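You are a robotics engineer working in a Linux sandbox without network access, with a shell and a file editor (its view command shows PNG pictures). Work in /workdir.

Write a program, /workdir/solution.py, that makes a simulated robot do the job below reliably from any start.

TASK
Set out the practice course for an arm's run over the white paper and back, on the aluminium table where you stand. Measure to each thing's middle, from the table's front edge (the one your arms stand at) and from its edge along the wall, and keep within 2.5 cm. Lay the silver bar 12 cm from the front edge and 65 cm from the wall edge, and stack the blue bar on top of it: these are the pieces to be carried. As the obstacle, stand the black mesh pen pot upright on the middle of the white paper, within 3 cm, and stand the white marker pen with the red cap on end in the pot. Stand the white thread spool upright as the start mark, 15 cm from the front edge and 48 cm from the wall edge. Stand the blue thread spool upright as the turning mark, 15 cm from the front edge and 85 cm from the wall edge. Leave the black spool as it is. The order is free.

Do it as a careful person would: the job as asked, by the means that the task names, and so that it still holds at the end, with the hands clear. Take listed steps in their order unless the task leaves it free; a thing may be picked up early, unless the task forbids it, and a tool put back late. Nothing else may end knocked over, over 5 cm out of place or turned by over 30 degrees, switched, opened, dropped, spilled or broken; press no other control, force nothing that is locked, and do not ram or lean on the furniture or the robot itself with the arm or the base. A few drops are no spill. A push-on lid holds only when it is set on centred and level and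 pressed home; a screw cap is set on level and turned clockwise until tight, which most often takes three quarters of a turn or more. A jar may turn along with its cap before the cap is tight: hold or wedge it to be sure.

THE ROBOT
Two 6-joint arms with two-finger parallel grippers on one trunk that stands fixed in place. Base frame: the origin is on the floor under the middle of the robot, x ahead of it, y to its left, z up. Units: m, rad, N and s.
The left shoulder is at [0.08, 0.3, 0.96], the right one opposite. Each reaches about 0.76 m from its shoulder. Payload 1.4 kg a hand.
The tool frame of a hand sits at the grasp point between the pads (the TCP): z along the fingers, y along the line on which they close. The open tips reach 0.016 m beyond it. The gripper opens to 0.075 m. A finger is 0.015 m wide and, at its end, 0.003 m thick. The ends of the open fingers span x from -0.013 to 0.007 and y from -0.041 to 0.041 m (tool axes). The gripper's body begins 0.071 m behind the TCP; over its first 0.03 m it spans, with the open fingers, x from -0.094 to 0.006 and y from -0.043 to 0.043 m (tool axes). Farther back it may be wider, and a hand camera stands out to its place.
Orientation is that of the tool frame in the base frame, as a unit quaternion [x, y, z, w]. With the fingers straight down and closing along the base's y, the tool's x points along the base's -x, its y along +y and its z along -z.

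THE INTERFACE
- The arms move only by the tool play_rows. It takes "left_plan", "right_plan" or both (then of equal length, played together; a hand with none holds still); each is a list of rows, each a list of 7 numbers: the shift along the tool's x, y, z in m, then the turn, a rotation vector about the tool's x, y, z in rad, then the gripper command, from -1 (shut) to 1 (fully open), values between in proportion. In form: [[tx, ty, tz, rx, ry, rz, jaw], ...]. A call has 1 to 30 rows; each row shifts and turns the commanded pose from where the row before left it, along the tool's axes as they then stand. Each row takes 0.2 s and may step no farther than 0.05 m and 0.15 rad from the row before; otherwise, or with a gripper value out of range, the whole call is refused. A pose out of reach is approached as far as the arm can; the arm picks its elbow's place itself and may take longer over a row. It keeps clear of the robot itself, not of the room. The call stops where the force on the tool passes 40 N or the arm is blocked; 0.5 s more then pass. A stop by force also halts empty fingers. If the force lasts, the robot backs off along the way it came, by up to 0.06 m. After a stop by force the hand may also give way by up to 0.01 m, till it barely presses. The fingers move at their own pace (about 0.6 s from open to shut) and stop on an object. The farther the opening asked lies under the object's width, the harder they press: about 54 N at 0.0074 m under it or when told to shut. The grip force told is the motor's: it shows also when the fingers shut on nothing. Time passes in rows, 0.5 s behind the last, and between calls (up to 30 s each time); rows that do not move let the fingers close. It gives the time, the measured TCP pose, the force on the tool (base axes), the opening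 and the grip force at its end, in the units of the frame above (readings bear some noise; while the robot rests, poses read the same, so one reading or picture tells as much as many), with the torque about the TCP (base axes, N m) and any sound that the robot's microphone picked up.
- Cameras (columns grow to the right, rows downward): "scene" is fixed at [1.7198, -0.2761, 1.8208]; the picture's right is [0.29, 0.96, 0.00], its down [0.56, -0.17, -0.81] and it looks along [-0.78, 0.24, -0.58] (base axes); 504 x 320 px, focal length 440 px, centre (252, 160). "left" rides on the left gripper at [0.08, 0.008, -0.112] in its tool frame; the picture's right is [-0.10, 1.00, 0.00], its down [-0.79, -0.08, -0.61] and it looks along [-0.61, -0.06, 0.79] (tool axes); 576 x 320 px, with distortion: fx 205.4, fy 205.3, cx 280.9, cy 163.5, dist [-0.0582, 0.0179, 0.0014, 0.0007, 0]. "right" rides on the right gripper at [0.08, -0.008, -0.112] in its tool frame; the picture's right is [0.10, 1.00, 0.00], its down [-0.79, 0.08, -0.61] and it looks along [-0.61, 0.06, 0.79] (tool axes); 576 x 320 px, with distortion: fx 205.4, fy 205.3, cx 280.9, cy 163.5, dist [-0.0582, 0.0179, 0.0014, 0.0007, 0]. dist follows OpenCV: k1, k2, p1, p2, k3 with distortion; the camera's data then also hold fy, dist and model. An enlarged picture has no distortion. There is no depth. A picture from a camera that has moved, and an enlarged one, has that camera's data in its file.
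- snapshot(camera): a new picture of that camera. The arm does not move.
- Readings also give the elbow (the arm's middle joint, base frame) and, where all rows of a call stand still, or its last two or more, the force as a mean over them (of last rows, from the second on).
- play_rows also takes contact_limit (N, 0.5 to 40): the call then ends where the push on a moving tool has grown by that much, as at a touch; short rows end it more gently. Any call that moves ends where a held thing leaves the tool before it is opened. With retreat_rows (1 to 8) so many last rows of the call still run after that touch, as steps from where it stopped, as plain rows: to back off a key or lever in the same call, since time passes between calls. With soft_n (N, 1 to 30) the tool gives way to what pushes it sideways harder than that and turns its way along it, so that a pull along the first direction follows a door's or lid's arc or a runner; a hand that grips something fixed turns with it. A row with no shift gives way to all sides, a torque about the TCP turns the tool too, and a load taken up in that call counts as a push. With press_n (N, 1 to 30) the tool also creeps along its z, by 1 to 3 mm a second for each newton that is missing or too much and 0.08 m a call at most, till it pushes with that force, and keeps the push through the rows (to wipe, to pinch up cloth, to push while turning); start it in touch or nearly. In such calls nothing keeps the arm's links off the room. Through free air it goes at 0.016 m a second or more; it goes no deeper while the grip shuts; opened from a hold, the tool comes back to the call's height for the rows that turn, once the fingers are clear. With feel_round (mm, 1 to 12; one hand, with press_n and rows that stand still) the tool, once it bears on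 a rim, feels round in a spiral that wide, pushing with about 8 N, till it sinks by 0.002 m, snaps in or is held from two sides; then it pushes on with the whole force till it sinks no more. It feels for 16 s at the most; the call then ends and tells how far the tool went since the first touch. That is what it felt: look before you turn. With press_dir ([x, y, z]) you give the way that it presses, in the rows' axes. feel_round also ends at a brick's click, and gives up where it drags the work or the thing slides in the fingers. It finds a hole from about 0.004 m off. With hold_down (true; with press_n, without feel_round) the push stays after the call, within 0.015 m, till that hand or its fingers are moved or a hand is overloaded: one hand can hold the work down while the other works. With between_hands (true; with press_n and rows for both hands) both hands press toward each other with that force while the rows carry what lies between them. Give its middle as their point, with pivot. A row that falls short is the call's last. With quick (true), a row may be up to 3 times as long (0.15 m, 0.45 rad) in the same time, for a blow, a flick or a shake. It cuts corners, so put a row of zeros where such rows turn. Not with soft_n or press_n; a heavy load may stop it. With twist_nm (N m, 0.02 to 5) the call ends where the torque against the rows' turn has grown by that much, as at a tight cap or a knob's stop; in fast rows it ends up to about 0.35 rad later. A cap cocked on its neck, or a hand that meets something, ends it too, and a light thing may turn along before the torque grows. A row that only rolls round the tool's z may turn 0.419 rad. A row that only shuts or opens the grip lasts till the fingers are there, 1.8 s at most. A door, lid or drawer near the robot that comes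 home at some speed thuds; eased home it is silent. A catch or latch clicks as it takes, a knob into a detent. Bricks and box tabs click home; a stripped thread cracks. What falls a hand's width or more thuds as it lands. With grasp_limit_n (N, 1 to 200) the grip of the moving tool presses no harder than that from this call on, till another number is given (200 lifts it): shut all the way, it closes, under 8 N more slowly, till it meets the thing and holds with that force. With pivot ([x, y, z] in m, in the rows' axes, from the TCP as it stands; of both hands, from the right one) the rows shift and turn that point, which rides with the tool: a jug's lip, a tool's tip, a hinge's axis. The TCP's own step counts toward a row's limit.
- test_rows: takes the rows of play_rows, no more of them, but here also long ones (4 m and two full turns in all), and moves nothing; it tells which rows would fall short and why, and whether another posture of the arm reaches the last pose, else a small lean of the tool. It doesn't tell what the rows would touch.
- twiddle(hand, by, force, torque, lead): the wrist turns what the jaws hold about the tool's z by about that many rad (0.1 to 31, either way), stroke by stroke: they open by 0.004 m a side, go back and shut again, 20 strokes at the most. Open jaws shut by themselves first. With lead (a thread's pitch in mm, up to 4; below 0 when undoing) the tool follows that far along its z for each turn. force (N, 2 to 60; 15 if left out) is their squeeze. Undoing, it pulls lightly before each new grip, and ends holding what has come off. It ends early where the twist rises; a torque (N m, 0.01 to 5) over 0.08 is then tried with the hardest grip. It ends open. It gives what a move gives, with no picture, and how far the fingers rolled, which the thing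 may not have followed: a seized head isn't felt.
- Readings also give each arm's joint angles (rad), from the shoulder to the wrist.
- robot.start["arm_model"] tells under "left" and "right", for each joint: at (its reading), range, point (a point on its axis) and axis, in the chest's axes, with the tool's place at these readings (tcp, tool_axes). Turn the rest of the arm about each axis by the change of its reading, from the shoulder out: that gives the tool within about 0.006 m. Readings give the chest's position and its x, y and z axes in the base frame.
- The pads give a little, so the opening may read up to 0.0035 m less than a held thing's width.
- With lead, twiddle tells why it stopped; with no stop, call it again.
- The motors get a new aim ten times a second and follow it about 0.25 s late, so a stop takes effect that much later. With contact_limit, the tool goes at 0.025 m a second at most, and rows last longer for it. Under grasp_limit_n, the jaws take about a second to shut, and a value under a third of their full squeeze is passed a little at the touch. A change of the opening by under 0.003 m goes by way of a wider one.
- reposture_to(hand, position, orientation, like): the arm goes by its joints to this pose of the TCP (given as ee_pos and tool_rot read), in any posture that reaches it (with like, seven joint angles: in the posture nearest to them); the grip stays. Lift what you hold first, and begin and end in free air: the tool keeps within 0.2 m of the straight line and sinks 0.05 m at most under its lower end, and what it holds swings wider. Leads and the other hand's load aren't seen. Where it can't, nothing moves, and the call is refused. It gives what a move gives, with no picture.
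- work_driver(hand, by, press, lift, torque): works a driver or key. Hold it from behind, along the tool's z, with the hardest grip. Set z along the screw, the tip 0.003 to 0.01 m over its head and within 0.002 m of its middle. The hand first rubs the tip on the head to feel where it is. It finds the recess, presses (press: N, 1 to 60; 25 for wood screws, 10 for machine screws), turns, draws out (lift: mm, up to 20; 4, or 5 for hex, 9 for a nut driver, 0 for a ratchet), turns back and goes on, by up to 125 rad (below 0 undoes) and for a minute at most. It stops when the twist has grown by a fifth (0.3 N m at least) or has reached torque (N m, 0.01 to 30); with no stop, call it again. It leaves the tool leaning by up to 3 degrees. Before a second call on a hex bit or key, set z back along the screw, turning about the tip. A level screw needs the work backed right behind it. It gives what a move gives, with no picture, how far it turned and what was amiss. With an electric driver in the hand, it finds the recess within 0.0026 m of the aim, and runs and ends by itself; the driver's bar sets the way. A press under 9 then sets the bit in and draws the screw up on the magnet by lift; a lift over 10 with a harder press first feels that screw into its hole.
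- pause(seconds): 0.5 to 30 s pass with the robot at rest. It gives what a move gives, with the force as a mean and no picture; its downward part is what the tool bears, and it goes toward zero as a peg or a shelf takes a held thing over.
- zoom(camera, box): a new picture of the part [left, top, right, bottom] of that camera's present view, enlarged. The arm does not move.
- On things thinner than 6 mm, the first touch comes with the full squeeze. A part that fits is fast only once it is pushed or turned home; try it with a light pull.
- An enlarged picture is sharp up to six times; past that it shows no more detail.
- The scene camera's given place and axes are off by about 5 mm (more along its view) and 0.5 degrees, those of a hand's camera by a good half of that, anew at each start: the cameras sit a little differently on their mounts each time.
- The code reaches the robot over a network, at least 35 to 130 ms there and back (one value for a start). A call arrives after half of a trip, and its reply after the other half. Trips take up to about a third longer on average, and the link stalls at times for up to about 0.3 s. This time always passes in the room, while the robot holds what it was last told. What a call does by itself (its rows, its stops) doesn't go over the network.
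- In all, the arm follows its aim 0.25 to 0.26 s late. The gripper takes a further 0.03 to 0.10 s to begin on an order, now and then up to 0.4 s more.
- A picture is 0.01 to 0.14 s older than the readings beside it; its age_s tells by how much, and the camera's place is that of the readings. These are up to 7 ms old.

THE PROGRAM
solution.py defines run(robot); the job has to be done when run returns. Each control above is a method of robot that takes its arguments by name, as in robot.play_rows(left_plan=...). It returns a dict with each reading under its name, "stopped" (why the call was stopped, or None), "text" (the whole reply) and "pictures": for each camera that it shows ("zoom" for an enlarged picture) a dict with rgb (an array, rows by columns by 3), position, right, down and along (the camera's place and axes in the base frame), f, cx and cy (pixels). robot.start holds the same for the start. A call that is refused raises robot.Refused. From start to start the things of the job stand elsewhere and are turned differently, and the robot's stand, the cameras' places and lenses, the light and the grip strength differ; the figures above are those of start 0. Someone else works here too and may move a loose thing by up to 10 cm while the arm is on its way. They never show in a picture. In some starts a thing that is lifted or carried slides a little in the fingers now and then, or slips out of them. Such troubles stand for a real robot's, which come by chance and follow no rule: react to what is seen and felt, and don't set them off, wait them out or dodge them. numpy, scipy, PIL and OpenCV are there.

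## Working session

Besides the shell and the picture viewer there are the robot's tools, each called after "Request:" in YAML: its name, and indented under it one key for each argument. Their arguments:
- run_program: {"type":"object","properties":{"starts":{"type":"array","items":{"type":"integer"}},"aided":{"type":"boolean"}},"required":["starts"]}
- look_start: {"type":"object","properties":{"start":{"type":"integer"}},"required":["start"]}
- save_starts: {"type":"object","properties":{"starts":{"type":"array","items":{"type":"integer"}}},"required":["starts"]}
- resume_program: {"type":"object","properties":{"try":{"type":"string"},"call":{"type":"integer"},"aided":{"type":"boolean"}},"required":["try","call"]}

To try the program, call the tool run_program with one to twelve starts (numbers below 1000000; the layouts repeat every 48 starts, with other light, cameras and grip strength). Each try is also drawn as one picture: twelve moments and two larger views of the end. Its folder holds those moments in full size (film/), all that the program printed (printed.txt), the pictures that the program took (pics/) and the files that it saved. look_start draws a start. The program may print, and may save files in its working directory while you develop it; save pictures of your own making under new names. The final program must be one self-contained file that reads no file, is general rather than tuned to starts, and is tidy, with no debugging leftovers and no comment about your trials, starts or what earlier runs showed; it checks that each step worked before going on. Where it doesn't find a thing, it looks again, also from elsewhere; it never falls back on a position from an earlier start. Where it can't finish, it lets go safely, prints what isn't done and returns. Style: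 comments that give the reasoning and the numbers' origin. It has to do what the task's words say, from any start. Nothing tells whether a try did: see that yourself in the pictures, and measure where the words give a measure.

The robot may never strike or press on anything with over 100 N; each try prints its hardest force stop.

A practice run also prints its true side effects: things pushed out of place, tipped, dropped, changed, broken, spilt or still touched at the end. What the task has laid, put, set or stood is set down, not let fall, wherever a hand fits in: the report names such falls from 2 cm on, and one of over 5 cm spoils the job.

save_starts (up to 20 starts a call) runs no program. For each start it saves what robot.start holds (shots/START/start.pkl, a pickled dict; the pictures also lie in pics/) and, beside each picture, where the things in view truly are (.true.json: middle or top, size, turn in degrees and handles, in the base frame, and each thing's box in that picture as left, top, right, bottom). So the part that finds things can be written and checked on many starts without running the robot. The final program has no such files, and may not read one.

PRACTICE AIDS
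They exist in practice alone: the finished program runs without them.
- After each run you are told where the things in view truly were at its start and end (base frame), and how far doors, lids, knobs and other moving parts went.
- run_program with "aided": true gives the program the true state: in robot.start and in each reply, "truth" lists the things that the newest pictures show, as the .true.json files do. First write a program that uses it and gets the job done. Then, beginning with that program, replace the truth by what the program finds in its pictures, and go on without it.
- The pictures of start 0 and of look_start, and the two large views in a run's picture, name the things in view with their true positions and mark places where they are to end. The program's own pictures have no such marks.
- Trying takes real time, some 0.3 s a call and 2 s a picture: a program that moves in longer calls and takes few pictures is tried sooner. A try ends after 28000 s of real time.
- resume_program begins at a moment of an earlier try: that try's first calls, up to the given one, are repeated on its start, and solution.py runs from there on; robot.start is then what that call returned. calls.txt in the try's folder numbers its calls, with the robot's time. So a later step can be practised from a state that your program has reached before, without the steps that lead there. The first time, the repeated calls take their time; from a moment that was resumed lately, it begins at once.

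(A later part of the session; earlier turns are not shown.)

View /workdir/view/a.png

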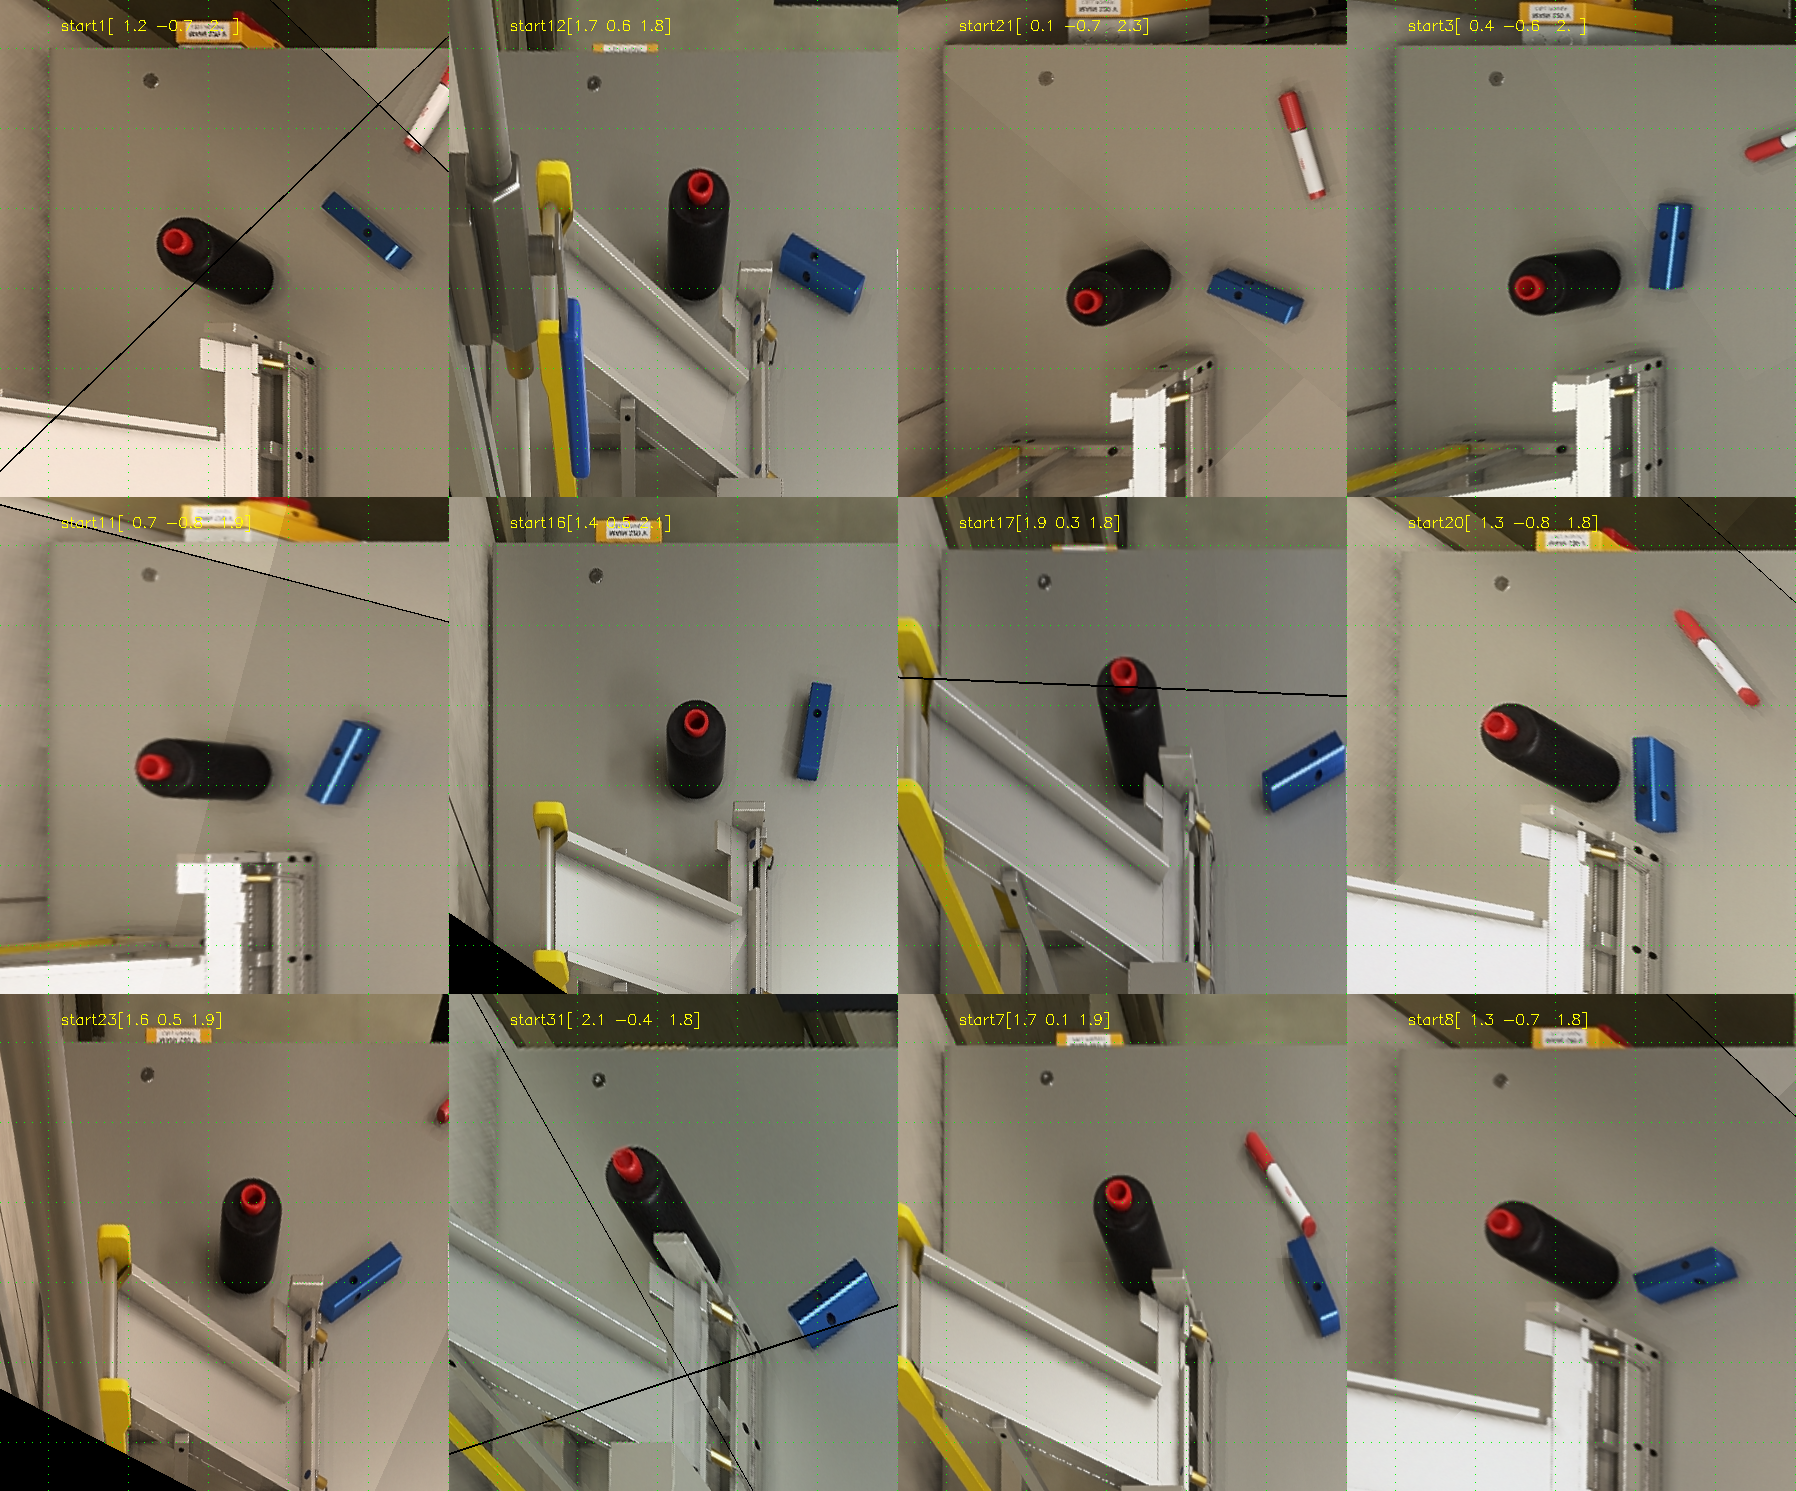

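```bash
cd /workdir && ls -la . src dev runs && cat src/p1_model.py
```

```text
.:
total 56
drwxr-xr-x  9 agent agent 4096 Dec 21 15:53 .
drwxr-xr-x 22 root  root  4096 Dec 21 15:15 ..
drwxr-xr-x  2 agent agent 4096 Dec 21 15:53 dev
-rw-r--r--  1 agent agent  820 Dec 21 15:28 mont.py
drwxr-xr-x  2 agent agent 4096 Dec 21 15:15 pics
drwxr-xr-x 16 agent agent 4096 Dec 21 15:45 runs
drwxr-xr-x 33 agent agent 4096 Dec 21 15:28 shots
-rw-r--r--  1 agent agent 4392 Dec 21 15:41 solution.py
drwxr-xr-x  2 agent agent 4096 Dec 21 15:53 src
drwxr-xr-x  3 agent agent 4096 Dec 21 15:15 start0
-rw-r--r--  1 agent agent 1257 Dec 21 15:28 tab.py
drwxr-xr-x  2 agent agent 4096 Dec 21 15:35 view

dev:
total 64
drwxr-xr-x 2 agent agent 4096 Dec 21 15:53 .
drwxr-xr-x 9 agent agent 4096 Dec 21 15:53 ..
-rw-r--r-- 1 agent agent 1046 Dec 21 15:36 a1.py
-rw-r--r-- 1 agent agent 4543 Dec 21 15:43 a2.py
-rw-r--r-- 1 agent agent 1026 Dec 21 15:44 a3.py
-rw-r--r-- 1 agent agent 1622 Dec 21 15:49 a4.py
-rw-r--r-- 1 agent agent 2149 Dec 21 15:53 data.py
-rw-r--r-- 1 agent agent 3233 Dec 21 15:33 exp1.py
-rw-r--r-- 1 agent agent 2400 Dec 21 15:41 exp2.py
-rw-r--r-- 1 agent agent 2100 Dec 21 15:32 kin.py
-rw-r--r-- 1 agent agent  815 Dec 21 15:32 kin0.py
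-rw-r--r-- 1 agent agent  499 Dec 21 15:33 rec.py
-rw-r--r-- 1 agent agent  949 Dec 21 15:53 t1.py
-rw-r--r-- 1 agent agent 2666 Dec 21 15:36 truecam.py
-rw-r--r-- 1 agent agent 1943 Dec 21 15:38 vis0.py

runs:
total 64
drwxr-xr-x 16 agent agent 4096 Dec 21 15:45 .
drwxr-xr-x  9 agent agent 4096 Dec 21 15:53 ..
drwxr-xr-x  3 agent agent 4096 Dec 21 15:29 003_start3
drwxr-xr-x  4 agent agent 4096 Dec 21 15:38 004_start0
drwxr-xr-x  4 agent agent 4096 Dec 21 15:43 005_start1
drwxr-xr-x  4 agent agent 4096 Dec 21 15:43 005_start12
drwxr-xr-x  4 agent agent 4096 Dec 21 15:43 005_start21
drwxr-xr-x  4 agent agent 4096 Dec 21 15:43 005_start3
drwxr-xr-x  4 agent agent 4096 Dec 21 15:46 006_start11
drwxr-xr-x  4 agent agent 4096 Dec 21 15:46 006_start16
drwxr-xr-x  4 agent agent 4096 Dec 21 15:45 006_start17
drwxr-xr-x  4 agent agent 4096 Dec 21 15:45 006_start20
drwxr-xr-x  4 agent agent 4096 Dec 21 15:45 006_start23
drwxr-xr-x  4 agent agent 4096 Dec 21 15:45 006_start31
drwxr-xr-x  4 agent agent 4096 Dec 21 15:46 006_start7
drwxr-xr-x  4 agent agent 4096 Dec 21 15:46 006_start8

src:
total 36
drwxr-xr-x 2 agent agent  4096 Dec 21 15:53 .
drwxr-xr-x 9 agent agent  4096 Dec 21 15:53 ..
-rw-r--r-- 1 agent agent 10593 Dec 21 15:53 p1_model.py
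-rw-r--r-- 1 agent agent 15688 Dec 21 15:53 p2_vision.py
"""Set out the practice course on the aluminium table.

The scene camera maps the table and the things on it.  A few pictures from the hand cameras
then tie that map to the arms, whose readings are some degrees off.  From there on the program
loops: look, choose a move that brings the course nearer to done, carry it out, look again.

Units are m, rad, N and s, in the robot's base frame.
"""
from dataclasses import dataclass, replace

import cv2
import numpy as np
from scipy.optimize import least_squares
from scipy.spatial.transform import Rotation

DEG = np.pi / 180
UP = np.array([0.0, 0.0, 1.0])

# ---------------------------------------------------------------------------- the workplace

TABLE_Z = 0.85            # height of the table top
TABLE_WIDTH = 1.196       # from the wall edge to the free edge, where the monitor's desk begins

# The task's measures: (from the front edge, from the wall edge).
MARKS = {"silver bar": (0.12, 0.65), "white spool": (0.15, 0.48), "blue spool": (0.15, 0.85)}

# The bar feeder is bolted to the table.  Boxes round its channel and its chute, as
# (from the front edge: least, most; from the wall edge: least, most; height).
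FEEDER = [(0.38, 1.0, 0.25, 0.345, 0.11), (0.47, 1.0, 0.0, 0.27, 0.32)]


# ---------------------------------------------------------------------------- geometry

def turn(axis, angle):
    """Rotation matrices about base axis 0, 1 or 2, for an angle or an array of angles."""
    angle = np.asarray(angle, float)
    i, j = (axis + 1) % 3, (axis + 2) % 3
    matrix = np.zeros(angle.shape + (3, 3))
    matrix[..., axis, axis] = 1
    matrix[..., i, i] = matrix[..., j, j] = np.cos(angle)
    matrix[..., j, i] = np.sin(angle)
    matrix[..., i, j] = -np.sin(angle)
    return matrix


def rotation(vector):
    return Rotation.from_rotvec(vector).as_matrix()


def wrap(angle, period=2 * np.pi):
    return (angle + period / 2) % period - period / 2


def unit(vectors):
    return vectors / (np.linalg.norm(vectors, axis=-1, keepdims=True) + 1e-12)


def heading(yaw):
    return np.stack([np.cos(yaw), np.sin(yaw), np.zeros_like(yaw)], -1)


def grid(*axes):
    """All combinations of the given values, one to a row."""
    return np.stack(np.meshgrid(*axes, indexing="ij"), -1).reshape(-1, len(axes))


def lathe(*profile, count=32):
    """Corners of a round solid about z, from (radius, z) pairs."""
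    circle = heading(np.linspace(0, 2 * np.pi, count, endpoint=False))
    return np.vstack([radius * circle + z * UP for radius, z in profile])


def cuboid(*size):
    return grid(*[(-length / 2, length / 2) for length in size])


@dataclass(frozen=True)
class Table:
    """The corner where the front edge meets the wall edge, and the way the table runs back."""
    corner: np.ndarray
    yaw: float

    def point(self, front, wall, height=0.0):
        front, wall, height = (np.asarray(v, float)[..., None] for v in (front, wall, height))
        return (self.corner + front * heading(self.yaw) + wall * heading(self.yaw - np.pi / 2)
                + height * UP)

    def measure(self, points):
        """(from the front edge, from the wall edge, height) of points."""
        return (points - self.corner) @ turn(2, self.yaw) * [1, -1, 1]


# ---------------------------------------------------------------------------- the things

@dataclass(frozen=True)
class Shape:
    """A thing's measures, about its middle, with z along its length (towards top or cap).

    parts are convex pieces as (colour cue, corners, number of outline points to look at);
    the first part is the one by which the thing is spotted.  rests are the ways in which it
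    can come to rest on the table: True for lying, False for standing.
    """
    radius: float
    length: float
    parts: tuple
    rests: tuple
    square: bool = False


def spool(radius, cue):
    """90 mm high: thread that narrows a little to a shoulder, and a red core that stands out."""
    core = lathe((0.0125, 0.038), (0.0138, 0.0415), (0.013, 0.045))
    thread = lathe((radius - 0.004, -0.044), (radius, -0.038), (radius - 0.002, 0.026),
                   (radius - 0.005, 0.033), (0.014, 0.038))
    return Shape(radius, 0.09, (("red", core, 20), (cue, thread, 44)), (False, True))


BAR = cuboid(0.025, 0.025, 0.105)
SHAPES = {
    "paper": Shape(0.177, 0.0, (("paper", cuboid(0.216, 0.279, 0.0), 80),), (False,), True),
    "black spool": spool(0.0355, "dark"),
    "blue spool": spool(0.0225, "blue"),
    "blue bar": Shape(0.0125, 0.105, (("blue", BAR, 48),), (True,), True),
    "marker": Shape(0.009, 0.135, (
        ("red", lathe((0.009, 0.022), (0.009, 0.064), (0.006, 0.0675)), 24),
        ("red", lathe((0.0075, -0.0675), (0.008, -0.06)), 10),
        ("any", lathe((0.008, -0.06), (0.0083, 0.021)), 28)), (True,)),
    "white spool": spool(0.0285, "any"),
    "pot": Shape(0.04, 0.098, (
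        ("dark", lathe((0.039, -0.049), (0.039, -0.041)), 36),
        ("dark", lathe((0.04, 0.044), (0.04, 0.049)), 36)), (False, True)),
    # Bare metal mirrors the room, so its faces have no colour of their own; the edges round
    # its upper face are the sharpest.
    "silver bar": Shape(0.0125, 0.105, (("any", BAR[BAR[:, 0] < 0], 36), ("any", BAR, 40)),
                        (True,), True),
}


@dataclass(frozen=True)
class Thing:
    """Where a thing is.  A lying thing's length points along yaw."""
    name: str
    centre: np.ndarray
    yaw: float
    lying: bool

    @property
    def shape(self):
        return SHAPES[self.name]

    @property
    def axes(self):
        return turn(2, self.yaw) @ turn(1, np.pi / 2 if self.lying else 0.0)

    def parts(self):
        return [(cue, corners @ self.axes.T + self.centre, count)
                for cue, corners, count in self.shape.parts]

    def corners(self):
        return np.vstack([corners for _, corners, _ in self.parts()])

    def shifted(self, step):
        """Moved by (x, y, yaw) and, where given, z."""
        rise = step[3] if len(step) > 3 else 0.0
        return replace(self, centre=self.centre + [step[0], step[1], rise], yaw=self.yaw + step[2])


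def resting(name, place, yaw, lying):
    """The thing at rest on the table at place (x, y)."""
    shape = SHAPES[name]
    height = shape.radius if lying else shape.length / 2
    return Thing(name, np.array([place[0], place[1], TABLE_Z + height]), yaw, lying)


# ---------------------------------------------------------------------------- the arms

# Links as robot.start["arm_model"] gives them: a turntable, three joints with parallel axes,
# then a wrist whose two axes meet at WRIST (tool axes, from the TCP).
SHOULDER_OUT, SHOULDER_Z = 0.02, 0.96
UPPER_ARM, FOREARM, WRIST_LINK = 0.264, 0.2522, 0.074
ELBOW_STRAIGHT = 0.2403   # the elbow's reading with the arm stretched
WRIST = np.array([-0.044, 0.0, -0.1663])
FINGERS_DOWN = np.diag([-1.0, 1.0, -1.0])
JOINTS = [0, 1, 3, 4, 5, 6]   # the readings list a seventh joint that this arm lacks
OPENING = 0.075


def tool_axes(yaw, tilt):
    """Tool axes with the closing line level: the fingers lean by tilt from down towards yaw."""
    return turn(2, yaw) @ turn(1, -np.asarray(tilt)) @ FINGERS_DOWN


class Arm:
    """Kinematics of one arm.  A joint's true angle is its reading plus its offset."""

    def __init__(self, side, model):
        self.side = side
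        self.sign = 1 if side == "left" else -1     # the arms are mirror images
        self.foot = np.array([*model["point"][0][:2], 0.0])
        self.limits = np.array(model["range"])[JOINTS]
        self.offsets = np.zeros(6)
        self.mount = np.zeros(6)    # the hand camera's turn and shift on its mount, tool axes

    def links(self, angles):
        """Places of the shoulder, the elbow, the forearm's end and the wrist."""
        outward = heading(-self.sign * angles[..., 0])
        pitch = np.cumsum(angles[..., 1:4], -1) - [0, ELBOW_STRAIGHT, 0]
        places = [self.foot + SHOULDER_OUT * outward + SHOULDER_Z * UP]
        for i, length in enumerate((UPPER_ARM, FOREARM, WRIST_LINK)):
            lean = pitch[..., i, None]
            places.append(places[-1] + length * (np.sin(lean) * outward + np.cos(lean) * UP))
        return places

    def forward(self, angles):
        """TCP and tool axes for joint angles."""
        axes = (turn(2, -self.sign * angles[..., 0]) @ turn(1, angles[..., 1:4].sum(-1) - np.pi)
                @ turn(0, self.sign * (angles[..., 4] - np.pi / 2))
                @ turn(2, self.sign * angles[..., 5]) @ FINGERS_DOWN)
        return self.links(angles)[-1] - axes @ WRIST, axes

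    def inverse(self, tcp, axes):
        """Joint angles for tool poses, and the slack left in the tightest joint (below 0: none)."""
        wrist = tcp + axes @ WRIST - self.foot
        bearing = np.arctan2(wrist[..., 1], wrist[..., 0])
        local = turn(2, -bearing) @ axes @ FINGERS_DOWN
        pitch = np.arctan2(local[..., 0, 2], local[..., 2, 2]) + np.pi
        out = np.hypot(wrist[..., 0], wrist[..., 1]) - SHOULDER_OUT - WRIST_LINK * np.sin(pitch)
        high = wrist[..., 2] - SHOULDER_Z - WRIST_LINK * np.cos(pitch)
        cosine = (out ** 2 + high ** 2 - UPPER_ARM ** 2 - FOREARM ** 2) / (2 * UPPER_ARM * FOREARM)
        bend = np.arccos(np.clip(cosine, -1, 1))
        shoulder = np.arctan2(out, high) - np.arctan2(FOREARM * np.sin(bend),
                                                      UPPER_ARM + FOREARM * np.cos(bend))
        angles = np.stack([
            -self.sign * bearing, shoulder, bend + ELBOW_STRAIGHT,
            wrap(pitch - shoulder - bend - ELBOW_STRAIGHT),
            np.pi / 2 - self.sign * np.arcsin(np.clip(local[..., 1, 2], -1, 1)),
            self.sign * np.arctan2(local[..., 1, 0], local[..., 1, 1])], -1)
        reading = angles - self.offsets
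        slack = np.minimum(reading - self.limits[:, 0], self.limits[:, 1] - reading).min(-1)
        # An elbow within 0.2 rad of straight adds under 3 mm of reach and follows poorly.
        return angles, np.minimum(slack, np.minimum(bend, bend - self.offsets[2]) - 0.2)

    def read(self, reply):
        """TCP and tool axes as the motors tell them."""
        return (np.array(reply[self.side + "_ee_pos"]),
                Rotation.from_quat(reply[self.side + "_tool_rot"]).as_matrix())

    def true(self, tcp, axes):
        """Where the tool truly is when it reads as given."""
        return self.forward(self.inverse(tcp, axes)[0] + self.offsets)

    def command(self, tcp, axes):
        """What the tool must read to be truly as given."""
        return self.forward(self.inverse(tcp, axes)[0] - self.offsets)
```

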